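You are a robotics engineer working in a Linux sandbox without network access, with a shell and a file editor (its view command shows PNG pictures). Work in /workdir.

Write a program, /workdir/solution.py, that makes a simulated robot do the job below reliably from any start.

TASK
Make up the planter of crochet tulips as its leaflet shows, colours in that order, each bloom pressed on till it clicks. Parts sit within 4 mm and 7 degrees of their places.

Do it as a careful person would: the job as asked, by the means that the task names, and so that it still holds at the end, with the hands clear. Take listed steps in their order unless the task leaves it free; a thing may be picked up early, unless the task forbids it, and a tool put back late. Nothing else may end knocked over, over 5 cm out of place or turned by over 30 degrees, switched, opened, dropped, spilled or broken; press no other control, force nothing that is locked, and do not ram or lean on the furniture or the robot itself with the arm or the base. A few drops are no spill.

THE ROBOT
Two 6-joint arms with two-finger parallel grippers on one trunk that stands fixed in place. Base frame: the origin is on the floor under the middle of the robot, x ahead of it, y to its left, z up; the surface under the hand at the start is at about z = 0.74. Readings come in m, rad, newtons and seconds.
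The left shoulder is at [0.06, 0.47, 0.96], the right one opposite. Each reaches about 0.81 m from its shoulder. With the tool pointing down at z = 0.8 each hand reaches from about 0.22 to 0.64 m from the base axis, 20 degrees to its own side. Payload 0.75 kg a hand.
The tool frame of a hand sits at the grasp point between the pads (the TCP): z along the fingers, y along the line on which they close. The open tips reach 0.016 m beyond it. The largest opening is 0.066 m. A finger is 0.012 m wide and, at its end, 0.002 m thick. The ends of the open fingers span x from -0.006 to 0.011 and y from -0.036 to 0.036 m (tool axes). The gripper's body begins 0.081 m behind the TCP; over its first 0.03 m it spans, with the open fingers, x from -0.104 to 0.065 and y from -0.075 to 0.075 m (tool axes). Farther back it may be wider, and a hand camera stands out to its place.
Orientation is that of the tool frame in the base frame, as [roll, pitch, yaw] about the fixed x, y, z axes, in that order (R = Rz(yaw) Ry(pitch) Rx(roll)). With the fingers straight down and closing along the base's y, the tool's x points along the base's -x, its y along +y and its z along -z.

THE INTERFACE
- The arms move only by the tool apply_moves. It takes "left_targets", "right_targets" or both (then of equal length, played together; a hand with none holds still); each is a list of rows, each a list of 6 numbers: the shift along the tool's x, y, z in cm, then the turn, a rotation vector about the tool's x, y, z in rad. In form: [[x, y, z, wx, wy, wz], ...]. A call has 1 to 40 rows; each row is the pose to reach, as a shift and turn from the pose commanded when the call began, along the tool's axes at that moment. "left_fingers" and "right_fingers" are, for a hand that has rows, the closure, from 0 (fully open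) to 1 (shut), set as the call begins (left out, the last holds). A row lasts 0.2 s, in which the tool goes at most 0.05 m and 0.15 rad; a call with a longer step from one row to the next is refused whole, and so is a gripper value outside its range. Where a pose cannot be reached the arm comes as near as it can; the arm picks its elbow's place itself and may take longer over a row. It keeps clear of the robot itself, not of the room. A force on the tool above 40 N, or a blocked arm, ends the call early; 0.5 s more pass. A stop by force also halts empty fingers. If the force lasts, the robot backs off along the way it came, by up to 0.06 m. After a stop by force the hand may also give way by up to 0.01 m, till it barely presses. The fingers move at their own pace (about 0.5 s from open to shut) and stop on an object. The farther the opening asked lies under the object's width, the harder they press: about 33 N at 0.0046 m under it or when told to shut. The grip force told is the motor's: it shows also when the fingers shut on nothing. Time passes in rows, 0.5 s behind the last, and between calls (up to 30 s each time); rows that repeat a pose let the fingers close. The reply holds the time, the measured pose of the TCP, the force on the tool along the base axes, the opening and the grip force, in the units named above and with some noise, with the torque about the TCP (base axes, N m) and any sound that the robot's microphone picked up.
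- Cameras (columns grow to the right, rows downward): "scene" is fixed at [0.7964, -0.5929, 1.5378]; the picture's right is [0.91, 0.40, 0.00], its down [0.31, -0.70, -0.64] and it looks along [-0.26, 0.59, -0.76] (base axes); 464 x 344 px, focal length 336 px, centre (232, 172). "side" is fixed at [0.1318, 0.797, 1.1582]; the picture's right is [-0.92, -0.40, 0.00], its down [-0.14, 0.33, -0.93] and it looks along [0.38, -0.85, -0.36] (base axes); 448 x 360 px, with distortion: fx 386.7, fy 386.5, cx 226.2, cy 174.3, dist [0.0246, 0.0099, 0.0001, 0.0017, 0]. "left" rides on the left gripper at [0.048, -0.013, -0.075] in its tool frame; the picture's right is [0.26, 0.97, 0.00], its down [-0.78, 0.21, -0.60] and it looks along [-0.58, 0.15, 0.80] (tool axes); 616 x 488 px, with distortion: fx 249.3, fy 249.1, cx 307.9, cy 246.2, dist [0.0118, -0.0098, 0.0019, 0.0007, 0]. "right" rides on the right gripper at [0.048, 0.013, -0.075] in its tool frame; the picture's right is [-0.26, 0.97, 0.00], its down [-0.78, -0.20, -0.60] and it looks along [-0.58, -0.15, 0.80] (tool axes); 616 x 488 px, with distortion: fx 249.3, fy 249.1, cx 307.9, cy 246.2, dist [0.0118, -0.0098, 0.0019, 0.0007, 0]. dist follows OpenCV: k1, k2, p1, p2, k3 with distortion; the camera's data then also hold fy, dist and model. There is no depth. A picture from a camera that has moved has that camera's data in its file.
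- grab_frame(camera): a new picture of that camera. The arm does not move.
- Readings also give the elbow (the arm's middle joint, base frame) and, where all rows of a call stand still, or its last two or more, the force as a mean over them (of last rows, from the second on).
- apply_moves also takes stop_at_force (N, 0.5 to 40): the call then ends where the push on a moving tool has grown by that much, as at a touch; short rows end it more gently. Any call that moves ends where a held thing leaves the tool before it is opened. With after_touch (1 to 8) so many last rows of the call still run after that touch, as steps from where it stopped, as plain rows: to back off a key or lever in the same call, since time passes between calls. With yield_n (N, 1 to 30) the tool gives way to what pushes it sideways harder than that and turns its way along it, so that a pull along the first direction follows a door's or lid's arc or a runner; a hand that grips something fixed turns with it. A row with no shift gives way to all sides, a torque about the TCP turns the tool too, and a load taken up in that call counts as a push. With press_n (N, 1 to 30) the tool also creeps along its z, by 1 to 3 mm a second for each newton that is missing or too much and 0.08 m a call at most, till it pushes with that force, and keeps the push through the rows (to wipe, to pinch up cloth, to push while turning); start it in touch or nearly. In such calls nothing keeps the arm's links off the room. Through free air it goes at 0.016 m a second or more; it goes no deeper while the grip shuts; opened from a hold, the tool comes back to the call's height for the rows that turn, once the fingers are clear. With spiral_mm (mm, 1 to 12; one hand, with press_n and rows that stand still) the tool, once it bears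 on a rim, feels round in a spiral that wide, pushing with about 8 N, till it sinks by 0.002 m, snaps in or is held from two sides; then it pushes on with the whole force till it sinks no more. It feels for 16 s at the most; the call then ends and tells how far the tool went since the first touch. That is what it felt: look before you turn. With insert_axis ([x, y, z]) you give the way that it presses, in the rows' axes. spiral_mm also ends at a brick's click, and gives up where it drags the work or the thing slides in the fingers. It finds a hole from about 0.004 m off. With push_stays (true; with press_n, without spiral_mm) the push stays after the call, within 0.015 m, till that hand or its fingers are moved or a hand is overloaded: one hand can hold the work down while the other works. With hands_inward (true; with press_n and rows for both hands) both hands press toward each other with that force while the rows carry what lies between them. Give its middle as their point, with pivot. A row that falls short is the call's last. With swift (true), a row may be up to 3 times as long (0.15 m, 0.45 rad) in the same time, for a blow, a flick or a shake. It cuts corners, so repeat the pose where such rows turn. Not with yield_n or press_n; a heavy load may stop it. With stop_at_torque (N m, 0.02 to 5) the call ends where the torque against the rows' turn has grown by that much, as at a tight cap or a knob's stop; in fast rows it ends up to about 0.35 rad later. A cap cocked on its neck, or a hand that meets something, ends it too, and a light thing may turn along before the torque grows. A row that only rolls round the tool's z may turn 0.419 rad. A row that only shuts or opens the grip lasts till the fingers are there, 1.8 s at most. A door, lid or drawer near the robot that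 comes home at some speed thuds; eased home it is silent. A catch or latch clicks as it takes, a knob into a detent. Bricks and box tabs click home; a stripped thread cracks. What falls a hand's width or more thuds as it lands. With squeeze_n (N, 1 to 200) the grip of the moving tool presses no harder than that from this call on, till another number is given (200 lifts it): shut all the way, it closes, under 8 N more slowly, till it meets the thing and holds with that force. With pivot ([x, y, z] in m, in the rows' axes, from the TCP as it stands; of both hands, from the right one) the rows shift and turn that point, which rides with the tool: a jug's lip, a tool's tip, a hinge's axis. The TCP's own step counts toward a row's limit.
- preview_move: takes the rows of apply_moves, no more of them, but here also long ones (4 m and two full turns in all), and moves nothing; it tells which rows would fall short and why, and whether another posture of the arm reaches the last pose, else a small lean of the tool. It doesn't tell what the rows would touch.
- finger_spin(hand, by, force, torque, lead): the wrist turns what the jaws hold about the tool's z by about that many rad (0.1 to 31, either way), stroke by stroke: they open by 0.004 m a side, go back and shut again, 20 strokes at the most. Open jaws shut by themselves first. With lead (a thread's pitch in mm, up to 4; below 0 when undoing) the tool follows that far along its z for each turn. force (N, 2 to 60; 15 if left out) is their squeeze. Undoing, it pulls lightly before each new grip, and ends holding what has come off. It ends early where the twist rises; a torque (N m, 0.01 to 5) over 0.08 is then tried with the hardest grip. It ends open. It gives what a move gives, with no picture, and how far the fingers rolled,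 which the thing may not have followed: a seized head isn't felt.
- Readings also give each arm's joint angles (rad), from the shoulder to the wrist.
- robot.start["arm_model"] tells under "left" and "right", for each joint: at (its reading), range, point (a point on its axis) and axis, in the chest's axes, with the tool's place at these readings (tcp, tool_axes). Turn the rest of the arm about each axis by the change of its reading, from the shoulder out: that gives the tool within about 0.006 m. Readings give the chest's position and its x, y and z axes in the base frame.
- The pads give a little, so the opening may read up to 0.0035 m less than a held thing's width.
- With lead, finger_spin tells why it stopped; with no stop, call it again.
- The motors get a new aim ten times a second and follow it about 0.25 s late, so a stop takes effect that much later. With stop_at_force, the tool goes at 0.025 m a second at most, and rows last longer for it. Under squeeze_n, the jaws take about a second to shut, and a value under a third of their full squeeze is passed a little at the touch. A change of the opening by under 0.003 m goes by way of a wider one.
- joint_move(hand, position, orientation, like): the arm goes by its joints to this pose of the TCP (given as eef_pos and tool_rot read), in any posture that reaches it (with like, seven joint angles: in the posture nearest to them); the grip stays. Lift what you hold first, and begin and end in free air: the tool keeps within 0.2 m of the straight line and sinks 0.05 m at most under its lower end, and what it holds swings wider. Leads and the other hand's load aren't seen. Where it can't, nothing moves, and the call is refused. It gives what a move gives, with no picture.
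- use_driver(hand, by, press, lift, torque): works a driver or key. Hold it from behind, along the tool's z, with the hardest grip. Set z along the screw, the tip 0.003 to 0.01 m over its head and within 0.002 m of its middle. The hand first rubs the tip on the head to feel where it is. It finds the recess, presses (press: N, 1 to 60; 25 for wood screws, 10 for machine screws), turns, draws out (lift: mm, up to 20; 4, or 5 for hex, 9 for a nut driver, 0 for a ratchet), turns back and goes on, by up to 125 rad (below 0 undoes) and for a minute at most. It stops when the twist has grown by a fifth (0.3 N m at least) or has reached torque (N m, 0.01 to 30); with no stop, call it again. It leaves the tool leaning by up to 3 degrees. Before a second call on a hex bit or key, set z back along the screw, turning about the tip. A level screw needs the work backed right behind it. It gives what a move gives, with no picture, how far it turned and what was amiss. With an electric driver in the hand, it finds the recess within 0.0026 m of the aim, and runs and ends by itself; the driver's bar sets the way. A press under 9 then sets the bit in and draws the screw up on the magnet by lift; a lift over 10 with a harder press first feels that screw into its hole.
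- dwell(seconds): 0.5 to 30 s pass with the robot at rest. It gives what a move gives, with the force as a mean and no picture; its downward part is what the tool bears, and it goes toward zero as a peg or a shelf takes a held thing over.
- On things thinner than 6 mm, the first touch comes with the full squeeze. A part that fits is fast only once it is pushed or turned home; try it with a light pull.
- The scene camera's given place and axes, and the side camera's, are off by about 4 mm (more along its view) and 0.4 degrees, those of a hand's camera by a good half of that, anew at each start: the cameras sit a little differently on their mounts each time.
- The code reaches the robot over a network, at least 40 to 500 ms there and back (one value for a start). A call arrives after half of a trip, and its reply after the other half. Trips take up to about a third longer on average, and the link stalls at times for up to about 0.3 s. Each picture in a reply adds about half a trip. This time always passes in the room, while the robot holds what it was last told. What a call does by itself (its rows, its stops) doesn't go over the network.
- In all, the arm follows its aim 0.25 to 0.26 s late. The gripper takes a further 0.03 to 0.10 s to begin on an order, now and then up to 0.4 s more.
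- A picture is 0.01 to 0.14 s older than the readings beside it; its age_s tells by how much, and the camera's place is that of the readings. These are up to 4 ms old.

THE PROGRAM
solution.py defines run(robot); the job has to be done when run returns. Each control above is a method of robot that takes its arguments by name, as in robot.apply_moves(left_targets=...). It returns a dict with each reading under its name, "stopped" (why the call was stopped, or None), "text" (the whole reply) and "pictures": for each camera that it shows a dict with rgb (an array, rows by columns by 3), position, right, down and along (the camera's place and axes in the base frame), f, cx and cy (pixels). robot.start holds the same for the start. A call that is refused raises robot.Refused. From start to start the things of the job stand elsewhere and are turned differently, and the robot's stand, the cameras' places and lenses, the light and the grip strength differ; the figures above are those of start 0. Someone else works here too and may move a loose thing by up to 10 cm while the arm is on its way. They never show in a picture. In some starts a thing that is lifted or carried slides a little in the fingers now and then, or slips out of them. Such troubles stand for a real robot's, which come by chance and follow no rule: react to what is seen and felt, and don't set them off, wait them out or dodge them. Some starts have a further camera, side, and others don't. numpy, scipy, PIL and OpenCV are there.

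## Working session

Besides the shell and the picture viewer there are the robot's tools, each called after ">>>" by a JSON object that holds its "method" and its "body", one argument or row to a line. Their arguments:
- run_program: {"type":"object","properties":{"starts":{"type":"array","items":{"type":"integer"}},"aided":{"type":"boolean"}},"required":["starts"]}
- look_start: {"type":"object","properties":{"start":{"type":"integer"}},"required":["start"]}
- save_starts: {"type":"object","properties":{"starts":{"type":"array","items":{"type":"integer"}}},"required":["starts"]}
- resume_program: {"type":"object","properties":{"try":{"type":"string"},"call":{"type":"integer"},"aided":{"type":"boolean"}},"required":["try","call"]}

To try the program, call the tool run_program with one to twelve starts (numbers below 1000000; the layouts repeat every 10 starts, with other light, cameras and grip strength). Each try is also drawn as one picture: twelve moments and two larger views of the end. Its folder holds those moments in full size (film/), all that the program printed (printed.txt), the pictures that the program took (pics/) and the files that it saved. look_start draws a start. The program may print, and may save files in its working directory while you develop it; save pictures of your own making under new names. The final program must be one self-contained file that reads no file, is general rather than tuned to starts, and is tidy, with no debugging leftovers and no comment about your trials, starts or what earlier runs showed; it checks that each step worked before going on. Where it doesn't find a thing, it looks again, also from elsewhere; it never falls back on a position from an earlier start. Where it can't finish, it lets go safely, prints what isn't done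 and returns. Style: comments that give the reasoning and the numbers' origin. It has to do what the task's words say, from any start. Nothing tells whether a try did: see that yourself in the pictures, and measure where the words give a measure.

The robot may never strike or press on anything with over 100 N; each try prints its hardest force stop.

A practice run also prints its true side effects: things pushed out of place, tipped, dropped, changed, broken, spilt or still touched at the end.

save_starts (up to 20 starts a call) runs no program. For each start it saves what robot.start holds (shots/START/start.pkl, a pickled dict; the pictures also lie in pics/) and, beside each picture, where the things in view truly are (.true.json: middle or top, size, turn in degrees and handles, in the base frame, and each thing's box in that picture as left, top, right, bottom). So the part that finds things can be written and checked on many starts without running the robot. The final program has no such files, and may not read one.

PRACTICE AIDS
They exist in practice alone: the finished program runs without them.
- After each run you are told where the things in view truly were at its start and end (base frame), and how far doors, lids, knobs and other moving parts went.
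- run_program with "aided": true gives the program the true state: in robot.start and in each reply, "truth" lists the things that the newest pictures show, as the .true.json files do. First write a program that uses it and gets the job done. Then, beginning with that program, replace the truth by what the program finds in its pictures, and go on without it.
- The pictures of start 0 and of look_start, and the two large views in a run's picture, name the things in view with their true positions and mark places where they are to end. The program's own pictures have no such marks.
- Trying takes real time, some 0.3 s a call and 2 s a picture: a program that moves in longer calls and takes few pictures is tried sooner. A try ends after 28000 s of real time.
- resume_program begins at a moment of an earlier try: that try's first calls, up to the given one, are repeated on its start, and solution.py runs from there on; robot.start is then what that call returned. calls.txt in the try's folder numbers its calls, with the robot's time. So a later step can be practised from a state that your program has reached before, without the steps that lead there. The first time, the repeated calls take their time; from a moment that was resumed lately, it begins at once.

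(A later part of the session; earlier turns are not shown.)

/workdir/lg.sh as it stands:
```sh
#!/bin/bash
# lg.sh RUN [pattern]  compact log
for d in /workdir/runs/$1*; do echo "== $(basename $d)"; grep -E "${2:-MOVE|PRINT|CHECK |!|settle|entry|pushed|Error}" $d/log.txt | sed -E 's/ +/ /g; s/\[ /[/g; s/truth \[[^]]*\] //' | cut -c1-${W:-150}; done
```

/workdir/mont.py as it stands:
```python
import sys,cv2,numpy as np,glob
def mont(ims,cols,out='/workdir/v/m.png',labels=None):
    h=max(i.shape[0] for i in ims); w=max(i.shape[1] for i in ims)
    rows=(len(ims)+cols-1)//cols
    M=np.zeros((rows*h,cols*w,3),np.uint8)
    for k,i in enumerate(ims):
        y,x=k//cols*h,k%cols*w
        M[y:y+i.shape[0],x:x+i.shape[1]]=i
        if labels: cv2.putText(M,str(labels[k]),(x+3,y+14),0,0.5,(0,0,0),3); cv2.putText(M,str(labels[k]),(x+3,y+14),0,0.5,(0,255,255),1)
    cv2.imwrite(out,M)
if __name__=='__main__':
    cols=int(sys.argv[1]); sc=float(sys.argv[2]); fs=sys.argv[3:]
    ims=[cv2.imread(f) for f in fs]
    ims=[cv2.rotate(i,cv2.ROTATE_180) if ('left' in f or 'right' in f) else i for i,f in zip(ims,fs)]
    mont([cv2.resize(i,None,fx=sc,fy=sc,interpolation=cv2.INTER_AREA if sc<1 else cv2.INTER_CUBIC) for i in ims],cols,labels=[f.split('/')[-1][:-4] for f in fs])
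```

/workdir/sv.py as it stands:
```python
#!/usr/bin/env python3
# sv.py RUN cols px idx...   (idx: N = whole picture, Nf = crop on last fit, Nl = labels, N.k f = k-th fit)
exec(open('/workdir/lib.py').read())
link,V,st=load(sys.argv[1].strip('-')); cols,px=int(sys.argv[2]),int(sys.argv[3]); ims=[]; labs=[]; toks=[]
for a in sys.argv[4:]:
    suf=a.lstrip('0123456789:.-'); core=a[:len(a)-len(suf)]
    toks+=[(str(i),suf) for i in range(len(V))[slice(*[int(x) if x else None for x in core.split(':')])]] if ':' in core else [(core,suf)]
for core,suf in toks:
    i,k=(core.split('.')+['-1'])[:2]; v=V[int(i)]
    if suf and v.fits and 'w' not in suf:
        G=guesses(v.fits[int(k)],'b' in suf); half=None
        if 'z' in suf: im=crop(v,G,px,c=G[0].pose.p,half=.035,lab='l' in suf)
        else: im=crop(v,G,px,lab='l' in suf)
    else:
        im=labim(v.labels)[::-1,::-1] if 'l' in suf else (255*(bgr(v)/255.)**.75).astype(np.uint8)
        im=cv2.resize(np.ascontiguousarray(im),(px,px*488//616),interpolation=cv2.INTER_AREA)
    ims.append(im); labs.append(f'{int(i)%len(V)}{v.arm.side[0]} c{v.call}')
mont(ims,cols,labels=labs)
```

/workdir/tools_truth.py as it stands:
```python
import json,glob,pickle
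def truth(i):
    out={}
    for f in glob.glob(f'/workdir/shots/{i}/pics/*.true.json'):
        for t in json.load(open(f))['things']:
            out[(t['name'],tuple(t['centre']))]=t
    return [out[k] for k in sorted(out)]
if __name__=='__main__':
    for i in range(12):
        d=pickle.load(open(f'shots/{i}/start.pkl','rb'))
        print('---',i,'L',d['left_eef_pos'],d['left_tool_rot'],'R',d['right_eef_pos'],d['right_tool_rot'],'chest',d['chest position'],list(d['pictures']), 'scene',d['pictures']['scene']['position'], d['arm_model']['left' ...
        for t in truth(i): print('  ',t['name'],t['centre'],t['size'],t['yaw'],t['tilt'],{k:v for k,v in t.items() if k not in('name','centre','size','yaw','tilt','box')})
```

View /workdir/v/m.png

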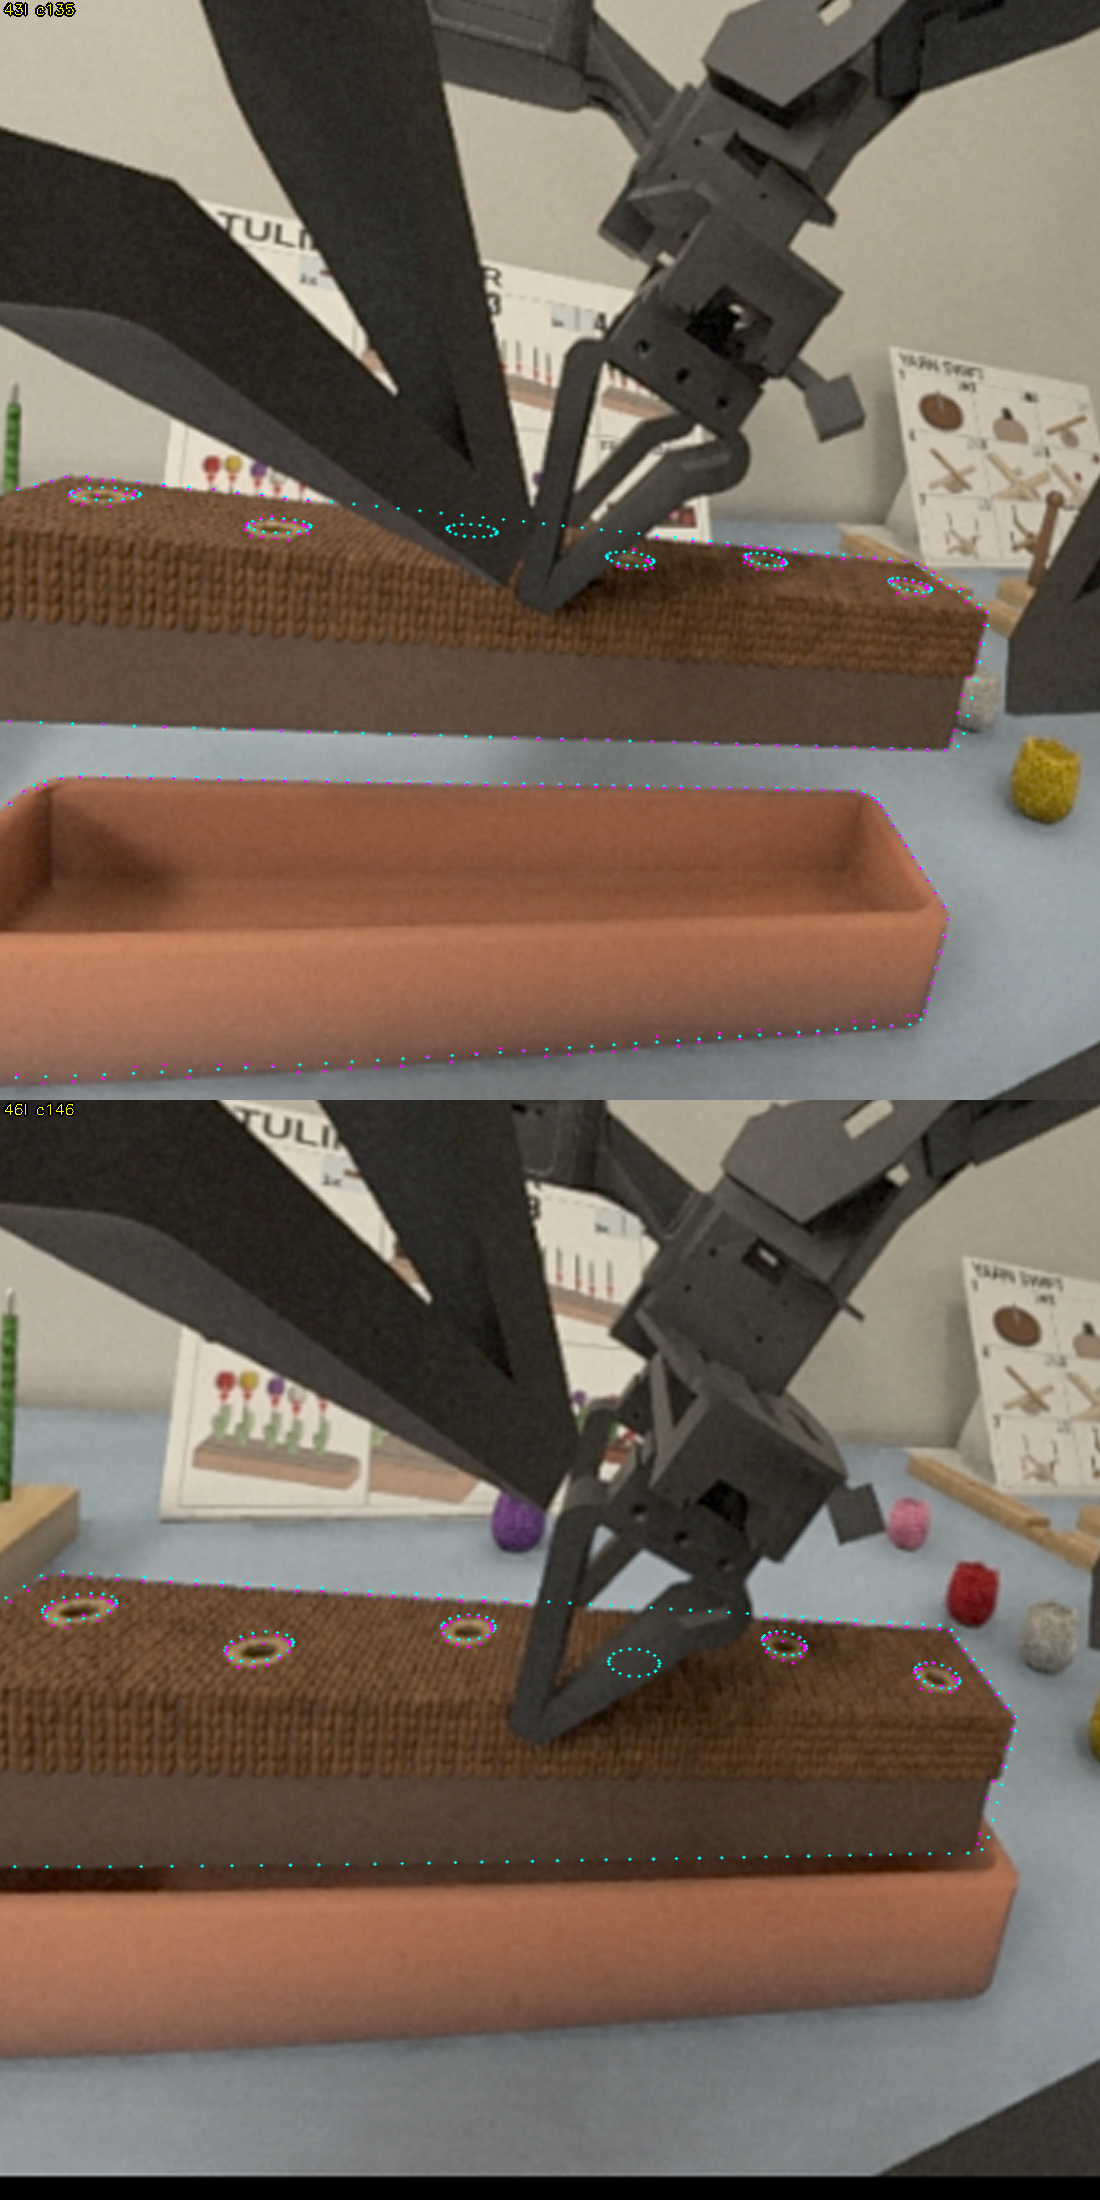

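```bash
cd /workdir; W=230 ./lg.sh 043_start5 'fit' | grep -i white | head -12; cat src/15_colours.py; cat dev/shapefit.py | head -40
```

```text
[707 1290s] fit*21 [166] white a0.54 s85 d[0.4 0.8 0.7] r[-0. -0. -1.4] q0.7
[715 1302s] fit*22 [167] white a0.39 s46 d[-1.3 1.4 2. ] r[12.2 1.4 -1.6] q0.9
[719 1314s] fit*21 [168, 169] white a0.30 s56 d[-0.8 -0. -0.8] r[-1.2 2. 0.1] q0.9 STEM a0.71 s45 d[-0.2 0.6 0. ] r[0.7 0.5 0. ] q1.6
[721 1320s] fit*21 [168, 169, 170] white a0.26 s62 d[-1.6 -0.5 -1.2] r[-1.6 2.7 0. ] q0.8 STEM a0.85 s88 d[0.4 0.9 0.1] r[1. -0.1 0. ] q1.3
[723 1328s] fit*21 [168, 169, 170, 171] white a0.28 s88 d[-1.2 -0.8 -0.8] r[-0.2 1. -0.1] q0.8 STEM a0.85 s90 d[0.3 0.8 0.1] r[1. -0.1 0. ] q1.3
[729 1350s] fit*22 [172, 173] white a0.38 s56 d[-5. 0.4 6.7] r[12. -9.8 4. ] q0.9 STEM a0.74 s49 d[-0.4 0.8 0.1] r[0.9 0.7 0. ] q1.6
[731 1357s] fit*21 [172, 173, 174] white a0.27 s70 d[-1.3 -0.6 -0.8] r[-1.8 2.7 0. ] q0.8 STEM a0.85 s89 d[0.4 0.7 0. ] r[0.9 0. 0. ] q1.4
[733 1363s] fit*21 [172, 173, 174, 175] white a0.29 s90 d[-1.1 -0.3 0.2] r[0. 0.9 -0. ] q0.9 STEM a0.85 s90 d[0.3 0.7 0.1] r[1. 0.1 0. ] q1.3
[739 1385s] fit*22 [176, 177] white a0.36 s53 d[-4.7 1.1 6.5] r[13.9 -10.2 4. ] q0.9 STEM a0.76 s49 d[-0.2 0.9 0.1] r[1. 0.4 0. ] q1.6
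[741 1392s] fit*21 [176, 177, 178] white a0.24 s59 d[-1.6 -0.6 -0.9] r[-1.2 1.9 0. ] q0.9 STEM a0.85 s88 d[0.2 0.9 0.1] r[1. 0. -0.] q1.4
[743 1399s] fit*21 [176, 177, 178, 179] white a0.29 s88 d[-1.4 -1.1 -0.5] r[-0.5 1. -0. ] q0.8 STEM a0.85 s88 d[0.3 0.9 0.1] r[1. 0. 0.] q1.4
[749 1421s] fit*22 [180, 181] white a0.34 s60 d[-4.4 1.4 6.2] r[16.3 -9.7 4.1] q0.8 STEM a0.86 s71 d[0.4 1.2 0.2] r[1.2 -0.1 -0. ] q1.4


# ----------------------------------------------------------------------------
# Colours
# ----------------------------------------------------------------------------

# Each material's range of hue (degrees), saturation and brightness, in a picture
# that is balanced so that the dark grey fingers read FINGER_GREY. The last that
# fits wins.
FINGER_GREY = 0.17
MATERIALS = {
    "other": ((-180, 180), (0, 1), (0, 9)),
    "white": ((-180, 180), (0, 0.2), (0.36, 9)),
    "dark": ((-180, 180), (0, 1), (0, 0.36)),
    "table": ((-180, -120), (0.1, 0.45), (0.3, 9)),
    "purple": ((-115, -60), (0.33, 1), (0.1, 9)),
    "pink": ((-55, -10), (0.24, 0.7), (0.25, 9)),
    "soil": ((10, 29), (0.33, 1), (0.07, 0.62)),
    "clay": ((4, 20), (0.3, 1), (0.25, 9)),
    "wood": ((29, 52), (0.22, 0.7), (0.16, 9)),
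    "red": ((-12, 7), (0.56, 1), (0.15, 9)),
    "yellow": ((38, 66), (0.62, 1), (0.2, 9)),
    "green": ((68, 160), (0.28, 1), (0.09, 9)),
}
COLOUR = {name: k for k, name in enumerate([*MATERIALS, "hidden"])}


def label_colours(rgb, grey, hands):
    """The index of each pixel's material.

    grey is how this camera shows its fingers; hands masks where a hand may be.
    """
    balanced = cv2.GaussianBlur(rgb.astype(np.float32), (0, 0), 0.6) * np.float32(FINGER_GREY / grey)
    hsv = cv2.cvtColor(balanced, cv2.COLOR_RGB2HSV)
    hsv[..., 0] = wrap(hsv[..., 0], 360)
    labels = np.zeros(rgb.shape[:2], np.uint8)
    for k, ranges in enumerate(MATERIALS.values()):
        low, high = np.array(ranges, float).T
        labels[cv2.inRange(hsv, low, high) > 0] = k
    # Where red is burnt out, white paper takes on the table's hue.
    burnt = cv2.dilate(cv2.blur(rgb[..., 0], (3, 3)), np.ones((7, 7))) > 244
    labels[burnt & (labels == COLOUR["table"])] = COLOUR["white"]
    labels[hands & (hsv[..., 2] < 0.55) & (labels <= COLOUR["table"])] = COLOUR["hidden"]
    return labels
exec(open('/workdir/lib.py').read())
def bl(st,th): return [[(x*w/2,side*(y+t),z) for y,z,w in pair for x in(-1,1) for t in(-th,th)] for side in(-1,1) for pair in zip(st,st[1:])]
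M={
'planter':(lambda p:[("clay",slab(p[0]-2*p[5],p[1]-2*p[5],(0,),p[4])+slab(p[0],p[1],(p[3],p[2]-p[3]),p[4])+slab(p[0]-2*p[3],p[1]-2*p[3],(p[2],),p[4]))],[309,77,46,1.5,3,1.5],[2,2,.1,2,2,2],7),
'pad':(lambda p:[("soil dark",slab(p[0],p[1],(0,40))),("soil dark",slab(p[2],p[3],(40,p[4])))]+[("wood",lathe((p[6],p[5]-.2),(p[6],p[5]),at=(h[0]/MM*p[7]/125,h[1]/MM*p[8]/8),sides=12)) for h in HOLES],[290,58,291,60,52,52.6,7.2,125,8],[.2,.2,2,2,2,1,1,.1,1],7),
'planter':(lambda p:[("clay",slab(309-2*p[0],77-2*p[0],(0,),p[2])+slab(309,77,(p[0],46-p[1]),p[2])+slab(309-2*p[1],77-2*p[1],(46,),p[2]))],[3,3,4],[2,2,2],7),
'pad':(lambda p:[("soil dark",slab(290-2*p[0],58-2*p[0],(0,))+slab(290,58,(4,p[1]-2))+slab(290-2*p[2],58-2*p[2],(p[1],)))]+[("wood",lathe((p[3],52.3),(p[3],52.5),at=h/MM,sides=12)) for h in HOLES],[1,51.5,1,7.5],[2,2,2,1],7),
'rack':(lambda p:[("wood other soil dark white",slab(p[0],p[1],(0,p[2]),2))],[262,48,28],[20,20,20],7),
'stem':(lambda p:[("wood",lathe((1.75,0),(3.25,7),(3.25,22),sides=12)),("green",lathe((p[0],22),(p[0],123),sides=12)),("",lathe((1.8,123),(1.8,135),sides=8))],[3.25],[1],2.5),
'leaf':(lambda p:[("green",c) for c in [lathe((p[0],0),(p[0],p[1])),lathe((p[2],p[1]),(p[2],p[3]))]+bl([(p[4],20,p[5]),(p[6],36,p[7]),(p[8],56,p[9]),(p[10],p[11],p[12])],p[13])],[12,5,9,28,9,14,14,20,22,18,34,71,7,1.3],[1,1,1,2,2,3,2,3,2,3,2,1,3,1],2.5),
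'toad':(lambda p:[("wood",lathe((1.75,0),(3,6),(3,20),sides=12)),("white",lathe((p[0],20),(p[1],39))),("red",lathe((p[2],39),(p[3],43),(p[4],50),(p[5],56),(p[6],59)))],[10,8.5,16,17,15,9,3],[1,1,1,1,1,1,1],2.5),
'red':(lambda p:[("green",lathe((10,0),(12.5,4))),("red",lathe((p[0],4),(p[1],12),(p[2],22),(p[3],33),(p[4],p[5])))],[12.5,15.8,17,16,14,40],[1,1,1,1,1,1],2.5),
}
D={n:(survey(n)[1],pickle.load(open(f'data/poses{n}.pkl','rb'))) for n in (1,3,4,6,9,10)}
for name in sys.argv[1:]:
    f,p0,sg,spc=M[name]; p0=np.array(p0,float); p=p0.copy(); sg=np.array(sg,float)
    inst=[(n,Pose(*x)) for n in D for x in D[n][1][name][:2]]
    for it in range(4):
        sh=Solid(f(p),spc*MM); rows=[]; ag=[]
        for k,(n,pose) in enumerate(inst):
            g=Guess(sh,pose,spread(5,[4,4,1] if name=='stem' else [.3,.3,5])); fit([g],D[n][0],5*MM); inst[k]=(n,g.pose); ag.append(g.agreement)
            for v in D[n][0]:
                e=trace(g,v,(5 if it<2 and name=='rack' else 2)*MM,True); ok=np.isfinite(e.offset); o=e.outward[ok]@g.pose.R
                rows.append(np.c_[o,(o*g.pose.local(e.points[ok])).sum(1)+e.offset[ok],e.piece[ok],np.full(ok.sum(),k),np.sqrt(e.span[ok]/(4*MM))/np.hypot(.5*e.pixel[ok],.4*MM)])
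        R=np.vstack(rows); pc=R[:,4].astype(int); kk=R[:,5].astype(int)
        def res(x):
            P=f(x[:len(p)]); t=x[len(p):].reshape(-1,3)*MM; h=np.zeros(len(R))
            for j,(_,c) in enumerate(P): h[pc==j]=(R[pc==j,:3]@np.array(c).T*MM).max(1,initial=-9)
            return np.r_[(h+(R[:,:3]*t[kk]).sum(1)-R[:,3])*R[:,6],5*(x[:len(p)]-p0)/sg,t.ravel()/MM/3]
        r=least_squares(lambda x:(lambda r:np.r_[np.sign(r[:len(R)])*np.sqrt(np.log1p(r[:len(R)]**2)),r[len(R):]])(res(x)),np.r_[p,np.zeros(3*len(inst))],max_nfev=8); p=r.x[:len(p)]
        if it in(0,3): print(name,p.round(1),'agree',np.mean(ag).round(2),'mad',np.median(np.abs(res(r.x)[:len(R)]/R[:,6]))/MM,flush=True)
```

```bash
cd /workdir; ./sv.py 043_start5 4 320 168f 169f 170f 171f 168l 169l 170l 171l
```

```text
(no output)
```

View /workdir/v/m.png

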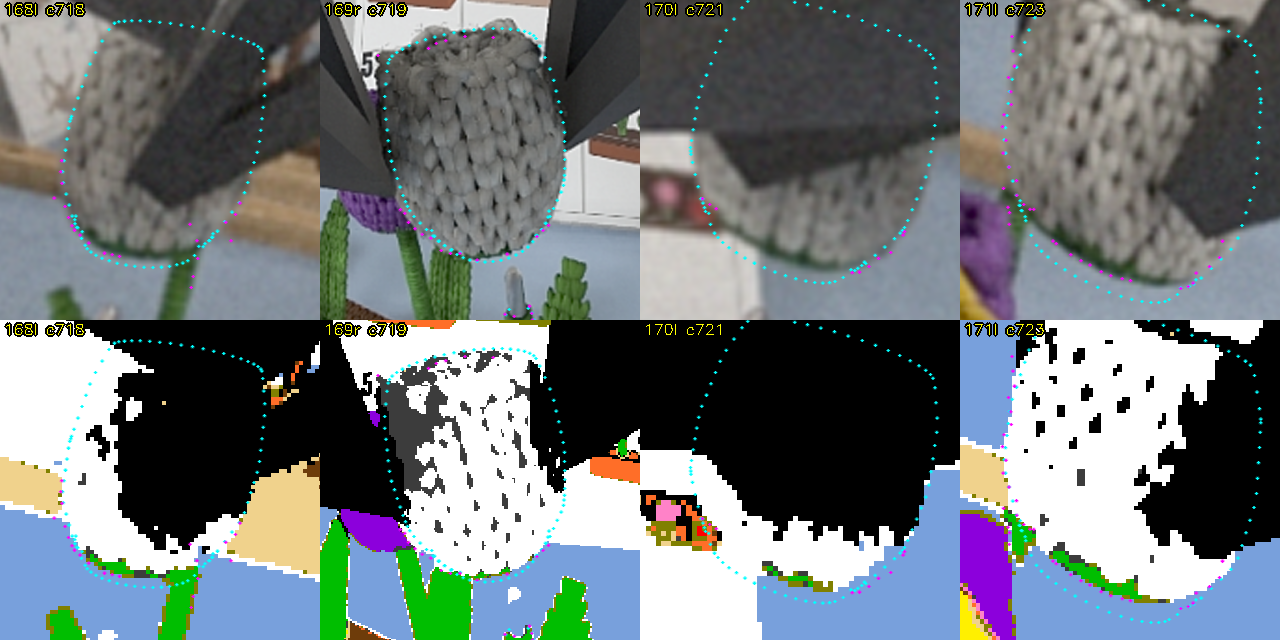

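```bash
cd /workdir; W=230 ./lg.sh 043_start5 'fit' | grep -E "red|yellow|purple" | head -22; cat sv.py
```

```text
[601 1078s] fit [140] red a0.79 s84 d[2.6 -1.8 1.2] r[0. -0. 0.8] q0.7
[607 1087s] fit [141] red a0.71 s72 d[-1.6 1.2 0.2] r[-0. 0.3 0. ] q0.8
[612 1100s] fit [142, 143] red a0.62 s115 d[-0. 0.3 -0.4] r[-1. 1.4 0. ] q0.7 STEM a0.85 s74 d[0.1 -0.2 0.2] r[-0.4 0. -0. ] q1.7
[626 1121s] fit [144, 145] red a0.73 s214 d[0.7 0.9 -0.7] r[-0.5 0.5 -0.1] q0.4
[631 1140s] fit [146] yellow a0.70 s110 d[-0.1 1.4 0.2] r[-0. -0.1 1.1] q0.5
[640 1154s] fit*22 [147] yellow a0.51 s68 d[0.4 -1.8 -0.7] r[-6.2 0.4 1. ] q1.0
[645 1165s] fit [148, 149] yellow a0.63 s141 d[-1.6 1.1 1. ] r[2.8 3.2 -0.1] q0.5 STEM a0.83 s57 d[-0.3 -0.1 0.1] r[-0.4 2.5 -0. ] q1.4
[647 1171s] fit [148, 149, 150] yellow a0.60 s174 d[-1.8 1.2 0.5] r[3.1 3.6 -0.2] q0.5 STEM a0.88 s86 d[-0.3 -0.2 0.1] r[0.3 2.4 -0. ] q1.4
[651 1178s] fit [151, 152] yellow a0.64 s137 d[-0.4 0.4 0.6] r[1. 0.8 -0.1] q0.6 STEM a0.82 s65 d[-0.1 -0. 0.1] r[0.2 2.3 -0. ] q1.4
[663 1194s] fit [153, 154] yellow a0.74 s227 d[5.2 2.3 0.2] r[-1. 2.6 0.1] q0.3
[668 1210s] fit [155] purple a0.70 s114 d[1.3 -1.5 1.1] r[0.1 0. -1.7] q0.5
[674 1220s] fit*21 [156] purple a0.56 s60 d[-1.5 -1.2 1.5] r[-1. 0.4 0. ] q1.1
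[679 1234s] fit*21 [157, 158] purple a0.50 s79 d[1.2 0.3 -0.4] r[0. -0.5 0.1] q1.1 STEM a0.81 s48 d[0.1 -0.2 0.2] r[-0. -0.2 -0. ] q1.6
[681 1242s] fit*22 [157, 158, 159] purple a0.52 s113 d[7.6 1.5 -1.6] r[2.4 -17.7 -0.7] q0.8 STEM a0.91 s122 d[0.8 0.1 0.4] r[0. -0.2 -0. ] q1.1
[685 1248s] fit*3 [160, 161] purple a0.61 s113 d[-4.4 -1.9 2.9] r[-3.9 17. 1.8] q0.6 STEM a0.86 s95 d[0.4 0.8 0.1] r[0.1 0.1 -0. ] q1.2
[689 1256s] fit*21 [162, 163] purple a0.55 s94 d[-1.1 0.5 -0.3] r[0.8 -0. 0.1] q1.0 STEM a0.84 s53 d[0.2 -0.2 0.1] r[-0. -0.3 -0. ] q1.6
[703 1278s] fit [164, 165] purple a0.66 s194 d[0.5 -1.1 -0.4] r[0.7 0.3 0. ] q0.5
#!/usr/bin/env python3
# sv.py RUN cols px idx...   (idx: N = whole picture, Nf = crop on last fit, Nl = labels, N.k f = k-th fit)
exec(open('/workdir/lib.py').read())
link,V,st=load(sys.argv[1].strip('-')); cols,px=int(sys.argv[2]),int(sys.argv[3]); ims=[]; labs=[]; toks=[]
for a in sys.argv[4:]:
    suf=a.lstrip('0123456789:.-'); core=a[:len(a)-len(suf)]
    toks+=[(str(i),suf) for i in range(len(V))[slice(*[int(x) if x else None for x in core.split(':')])]] if ':' in core else [(core,suf)]
for core,suf in toks:
    i,k=(core.split('.')+['-1'])[:2]; v=V[int(i)]
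    if suf and v.fits and 'w' not in suf:
        G=guesses(v.fits[int(k)],'b' in suf); half=None
        if 'z' in suf: im=crop(v,G,px,c=G[0].pose.p,half=.035,lab='l' in suf)
        else: im=crop(v,G,px,lab='l' in suf)
    else:
        im=labim(v.labels)[::-1,::-1] if 'l' in suf else (255*(bgr(v)/255.)**.75).astype(np.uint8)
        im=cv2.resize(np.ascontiguousarray(im),(px,px*488//616),interpolation=cv2.INTER_AREA)
    ims.append(im); labs.append(f'{int(i)%len(V)}{v.arm.side[0]} c{v.call}')
mont(ims,cols,labels=labs)
```

```bash
cd /workdir; ./sv.py 043_start5 4 320 142f 143f 148f 149f 150f 157f 158f 159f 153f 154f 164f 165f
```

```text
(no output)
```

View /workdir/v/m.png

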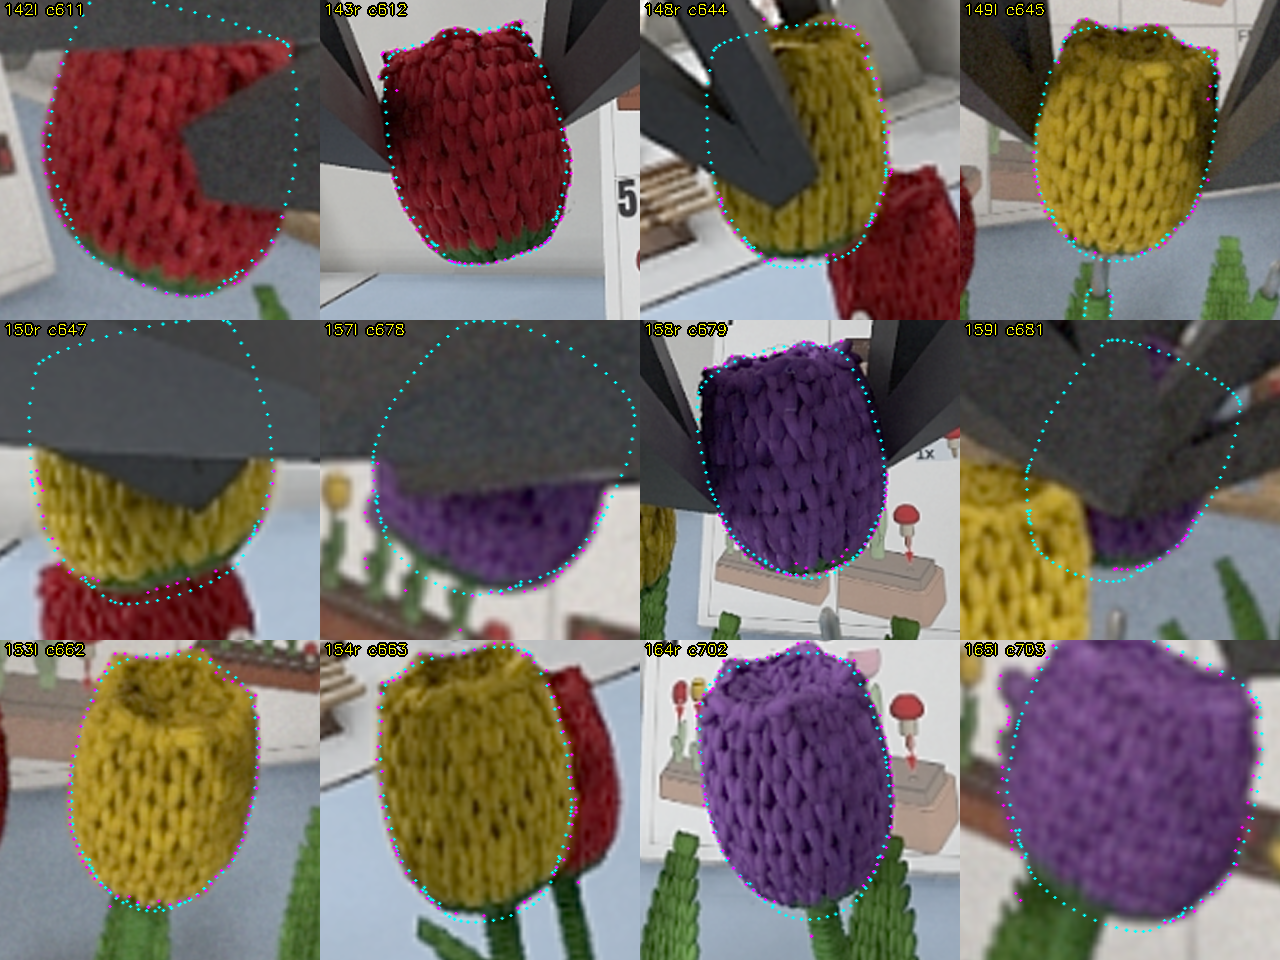

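```bash
cd /workdir; sed -n 1,74p src/17_shapes.py; cat src/45_finding.py | sed -n 1,75p; cat lib.py
```

```text
# ----------------------------------------------------------------------------
# Shapes of the parts and of the hand. Their sizes are in mm, taken from close-ups.
# ----------------------------------------------------------------------------

class Solid:
    """A body made of convex pieces, each given as (its materials, its corners in mm)."""

    def __init__(self, pieces, spacing=2.5 * MM):
        self.spacing = spacing
        self.hulls = [ConvexHull(np.array(corners, float) * MM) for _, corners in pieces]
        self.corners = np.vstack([hull.points[hull.vertices] for hull in self.hulls])
        self.middle = (self.corners.min(0) + self.corners.max(0)) / 2
        self.radius = length(self.corners - self.middle).max()
        self.accepts = np.array([[name in names.split() for name in COLOUR] for names, _ in pieces])
        faces = [np.unique(hull.equations.round(6), axis=0) for hull in self.hulls]
        self.first = np.r_[0, np.cumsum([len(face) for face in faces])[:-1]]
        self.normals, self.offsets = np.vstack(faces)[:, :3], np.vstack(faces)[:, 3]
        self.flat = np.array([np.ptp(hull.points[:, 2]) < 0.5 * MM for hull in self.hulls])

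    def gaps(self, points):
        """Distance of points from each piece: below 0 inside, a little short off corners."""
        return np.maximum.reduceat(points @ self.normals.T + self.offsets, self.first, axis=-1)

    def gap(self, points):
        return self.gaps(points).min(-1)

    def entries(self, eye, rays, swell=0.0):
        """How far along each ray from eye each piece is met (inf if it is missed)."""
        closing = -(rays @ self.normals.T)
        way = (eye @ self.normals.T + self.offsets - swell) / np.where(np.abs(closing) < 1e-9, 1e-9, closing)
        enter = np.maximum.reduceat(np.where(closing > -1e-9, way, -np.inf), self.first, axis=-1)
        leave = np.minimum.reduceat(np.where(closing > -1e-9, np.inf, way), self.first, axis=-1)
        return np.where((enter < leave) & (leave > 0), enter, np.inf)

    @cached_property
    def creases(self):
        """Points along all edges: place, edge (one share of it), both faces' normals, piece."""
        found = []
        for piece, hull in enumerate(self.hulls):
            for i, neighbours in enumerate(hull.neighbors):
                for j in neighbours[neighbours > i]:
                    normals = hull.equations[[i, j], :3]
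                    if length(normals[0] - normals[1]) > 1e-4:
                        a, b = hull.points[np.intersect1d(hull.simplices[i], hull.simplices[j])]
                        count = int(np.ceil(length(b - a) / self.spacing))
                        found += [(a + (b - a) * (k + 0.5) / count, (b - a) / count, normals, piece)
                                  for k in range(count)]
        return [np.array(column) for column in zip(*found)]

    def outline(self, eye):
        """The silhouette seen from eye: points, outward directions, lengths and pieces."""
        points, edges, normals, piece = self.creases
        facing = apply(normals, eye - points) > 0
        rim = (facing[:, 0] != facing[:, 1]) & self.accepts.any(1)[piece]
        points, edges, normals, piece = points[rim], edges[rim], normals[rim], piece[rim]
        across = np.cross(edges, unit(points - eye))
        outward = unit(across) * np.sign((across * normals.sum(1)).sum(1))[:, None]
        rays = points + 0.7 * MM * outward - eye
        met = self.entries(eye, unit(rays))[:, ~self.flat].min(1, initial=np.inf)
        # A flat piece is a mark on the others: only what lies before it spoils its rim.
        free = np.where(self.flat[piece], met > length(rays) - 3 * MM, np.isinf(met))
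        return points[free], outward[free], length(across[free]), piece[free]

    @cached_property
    def skin(self):
        """Points all over the surface, about 4 mm apart."""
        random = np.random.default_rng(0)
        points = [self.corners]
        for hull in self.hulls:
            for triangle in hull.points[hull.simplices]:
                longest = length(triangle - np.roll(triangle, 1, axis=0)).max()
                area = length(np.cross(*(triangle[1:] - triangle[0]))) / 2


# ----------------------------------------------------------------------------
# Finding parts anywhere on the table
# ----------------------------------------------------------------------------

class Slices:
    """What some views say about level slices of the space above the table.

    A point is inside a part if most views show the part's colour there. A view
    that shows the table there tells strongly that it is empty, while any other
    colour may just be something in front.
    """
    CELL = 3 * MM

    def __init__(self, views, low=(0.17, -0.55), high=(0.82, 0.68)):
        self.views, self.counts = views, {}
        self.cells = np.stack(np.meshgrid(*map(np.arange, low, high, [self.CELL] * 2), indexing="ij"), -1)

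    def support(self, height, accepts):
        if height not in self.counts:
            points = np.insert(self.cells, 2, TABLE_Z + height, axis=-1)
            labels = np.array([view.labels_at(view.project(points)) for view in self.views], np.uint8)
            self.counts[height] = np.stack([(labels == k).sum(0, np.uint8) for k in COLOUR.values()], -1)
        against = np.array([{"table": 2.0, "hidden": 0.0}.get(name, 0.5) for name in COLOUR]) * ~accepts
        votes = self.counts[height] @ accepts.astype(np.float32)
        return (votes / (votes + self.counts[height] @ against + 0.5)).astype(np.float32)

    def candidates(self, shape, rest, yaws, count):
        """The likeliest poses of a shape that lies as in rest, turned by one of the yaws."""
        heights = rest.place(shape.skin)[:, 2]
        heights = np.unique(np.maximum(np.round(np.percentile(heights, [25, 50, 75]) / (4 * MM)), 1)) * 4 * MM
        radius = int(length(rest.place(shape.corners)[:, :2]).max() / self.CELL) + 5
        patch = np.stack(np.meshgrid(*[np.arange(-radius, radius + 1) * self.CELL] * 2, indexing="ij"), -1)
        scores = np.zeros((len(yaws),) + self.cells.shape[:2], np.float32)
        for height in heights:
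            gaps = shape.gaps(rest.local(np.insert(patch, 2, height, axis=-1)))
            core, ring = gaps.min(-1) < 0.5 * MM, np.abs(gaps.min(-1) - 9 * MM) < 3 * MM
            support = self.support(height, shape.accepts[gaps.argmin(-1)[core]].any(0))
            stencil = (core / max(core.sum(), 1) - ring / ring.sum()).astype(np.float32) / len(heights)
            for score, yaw in zip(scores, yaws):
                turning = cv2.getRotationMatrix2D((radius, radius), yaw / DEG, 1)
                score += cv2.filter2D(support, -1, cv2.warpAffine(stencil, turning, stencil.shape))
        best = scores.max(0)
        peaks = np.argwhere((best == ndimage.maximum_filter(best, 7)) & (best > 0.12))
        peaks = peaks[np.argsort(-best[tuple(peaks.T)])][:count]
        return [standing(*self.cells[i, j], yaws[scores[:, i, j].argmax()]) @ rest for i, j in peaks]

    def find(self, kind, count, rests, taken=()):
        """Up to count fitted guesses of a kind, the best first, apart from the parts in taken."""
        guesses = []
        for rest in rests:
            upright = abs(rest.R[2, 2]) > 0.99
            period = 2 * np.pi / (kind.turns if upright else 1)
            yaws = [0] if upright and kind.round else np.arange(0, period, 7 * MM / length(kind.shape.corners[:, :2]).max())
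            for pose in self.candidates(kind.shape, rest, yaws, count + len(taken) + 2):
                lean = 4 if kind is STEM_KIND or not upright else 0.5  # stems stand loose in their rack
                guesses.append(Guess(kind.shape, pose, spread((8, 8, 5), (lean, lean, 10)), screens=taken))
                fit(guesses[-1:], self.views)
        found, others = [], [(part.kind.shape, part.pose) for part in taken]
        for guess in sorted(guesses, key=lambda guess: -guess.agreement):
            skin = guess.pose.place(kind.shape.skin)
            shared = max([np.mean(shape.gap(pose.local(skin)) < 3 * MM) for shape, pose in others], default=0)
            if guess.agreement > 0.35 and shared < 0.3 and len(found) < count:
                found.append(guess)
                others.append((kind.shape, guess.pose))
        return found


def read_leaflet(views):
    """The blooms' colours from left to right, or None if the leaflet is not seen well.

    Its panel "from above" shows the planter as a dark bar with a disc over each hole.
    """
    names = list(BLOOMS)
import sys,glob,pickle,time,types,os; sys.path.insert(0,'/workdir')
for _f in sorted(glob.glob('/workdir/src/*.py')): exec(compile(open(_f).read(),_f,'exec'))
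from mont import mont
from tools_truth import truth
np.set_printoptions(precision=2,suppress=True,linewidth=170)
def toview(d,link):
    v=View.__new__(View); v.__dict__.update({k:x for k,x in d.items() if k not in('hands','cache','tool')}); v.pose=Pose(*d['pose']); v.arm=link.arms[d['side']]; o=v.arm.other
    v.other=(o,o.chain.solve(Pose(np.array([0.30,np.sign(o.chain.shoulder[1])*0.5,1.05]),leaning(0,0.1))),.066)
    if 'hands' in d:
        p,R,op=d['hands'][o.side]; v.other=(o,o.chain.solve(Pose(p,R)),op); v.tools={s:Pose(*h[:2]) for s,h in d['hands'].items()}
    return v
def bgr(v,rot=True): return np.ascontiguousarray(v.rgb[::-1,::-1,::-1] if rot else v.rgb[...,::-1])
def survey(n):
    d=pickle.load(open(f'/workdir/data/cal{n}.pkl','rb'))
    link=Link(types.SimpleNamespace(start=d['start']))
    for s,a in link.arms.items(): a.chain.errors=d['errors'][s]
    V=[toview(x,link) for x in d['views']]
    for a in link.arms.values(): a.learn_camera([v for v in V if v.arm is a])
    return link,V,d['points']
PAL={'other':(128,128,0),'white':(255,255,255),'dark':(60,60,60),'table':(120,160,220),'purple':(140,0,220),'pink':(255,130,200),'soil':(110,60,10),'clay':(255,110,40),'wood':(240,210,140),'red':(255,0,0),'yellow':(255,240,0),'green':(0,190,0),'hidden':(0,0,0)}
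def labim(L): return np.array([PAL[k][::-1] for k in COLOUR],np.uint8)[L]
def crop(v,gs,px=300,c=None,half=None,gamma=.7,lab=False,found=True):
    """zoom on guesses with model outline (cyan) and found edges (magenta)"""
    if c is None: c=gs[0].pose.place(gs[0].shape.corners).mean(0)
    if half is None: half=length(gs[0].pose.place(gs[0].shape.corners)-c).max()*1.2
    uv=v.project(c); h=half/v.pixel_size(c); k=px/(2*h)
    M=np.array([[-k,0,px/2+k*uv[0]],[0,-k,px/2+k*uv[1]]])
    im=cv2.warpAffine(labim(v.labels) if lab else (255*(v.rgb[...,::-1]/255.)**gamma).astype(np.uint8),M,(px,px),flags=cv2.INTER_NEAREST if lab else cv2.INTER_CUBIC)
    def dots(P,col):
        for x,y in v.project(P)@M[:,:2].T+M[:,2]:
            if 0<=x<px and 0<=y<px: cv2.circle(im,(int(x*4),int(y*4)),4,col,-1,cv2.LINE_AA,2)
    for g in gs:
        P=g.shape.outline(g.pose.local(v.pose.p))[0]
        if len(P): dots(g.pose.place(P),(255,255,0))
        if found:
            e=trace(g,v,2*MM,True); ok=np.isfinite(e.offset)
            if ok.any(): dots(e.points[ok]+e.outward[ok]*e.offset[ok,None],(255,0,255))
    return im
ALLK={k.name:k for k in [PLANTER_KIND,PAD_KIND,RACK_KIND,STEM_KIND,LEAVES_KIND,TOADSTOOL_KIND,*BLOOM_KINDS.values()]}
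def world(n):
    d=pickle.load(open(f'/workdir/data/cal{n}.pkl','rb')); w=pickle.load(open(f'/workdir/data/world{n}.pkl','rb'))
    link=Link(types.SimpleNamespace(start=d['start']))
    for s,a in link.arms.items(): a.chain.errors=d['errors'][s]; a.chain.anchor=Pose(*w['anchor']); a.q=a.parked
    C=Clutter(); C.seen_through=w['seen']
    return link,[Part(ALLK[k],Pose(p,R)) for k,p,R in w['parts']],C
SHAPES=dict(PLANTER=PLANTER,PAD=PAD,EYELETS=EYELETS,RACK=RACK,STEM=STEM,LEAVES=LEAVES,TOADSTOOL=TOADSTOOL,**BLOOMS)
def rundir(r):
    return sorted(glob.glob(f'/workdir/runs/{r}*' if r else '/workdir/runs/*'))[-1]
View.rgb=cached_property(lambda v:cv2.imread(v.file)[...,::-1].copy()); View.rgb.__set_name__(View,'rgb')
def load(r=''):
    d=pickle.load(open(rundir(r)+'/views.pkl','rb')); link=Link(types.SimpleNamespace(start=d['start'])); V=[]
    F=sorted((f for f in glob.glob(rundir(r)+'/pics/*.png') if '/000_' not in f),key=lambda f:int(f.split('/')[-1].split('_')[0]))[-len(d['views']):]
    for a,s in zip(link.arms.values(),d['state']['arms']):
        a.chain.errors=s['errors']; a.chain.anchor=Pose(*s['anchor']); a.grey=s['grey']; a.finger_pixels=s['finger_pixels']
    for x in d['views']:
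        v=View.__new__(View); v.__dict__.update(x); v.pose=Pose(*x['pose']); v.arm=link.arms[x['side']]; v.other=(v.arm.other,*x['oq']); v.file=F[len(V)]; V.append(v)
    return link,V,d['state']
def guesses(rec,before=False):
    G=[]
    for n,p,b,sp,f,sc in rec:
        S=[Part(ALLK[k],Pose(*q)) for k,q,_ in sc]; G.append(Guess(SHAPES[n],Pose(*(b if before else p)),sp,Pose(*f),S,[s for s,x in zip(S,sc) if x[2]]))
    return G
```

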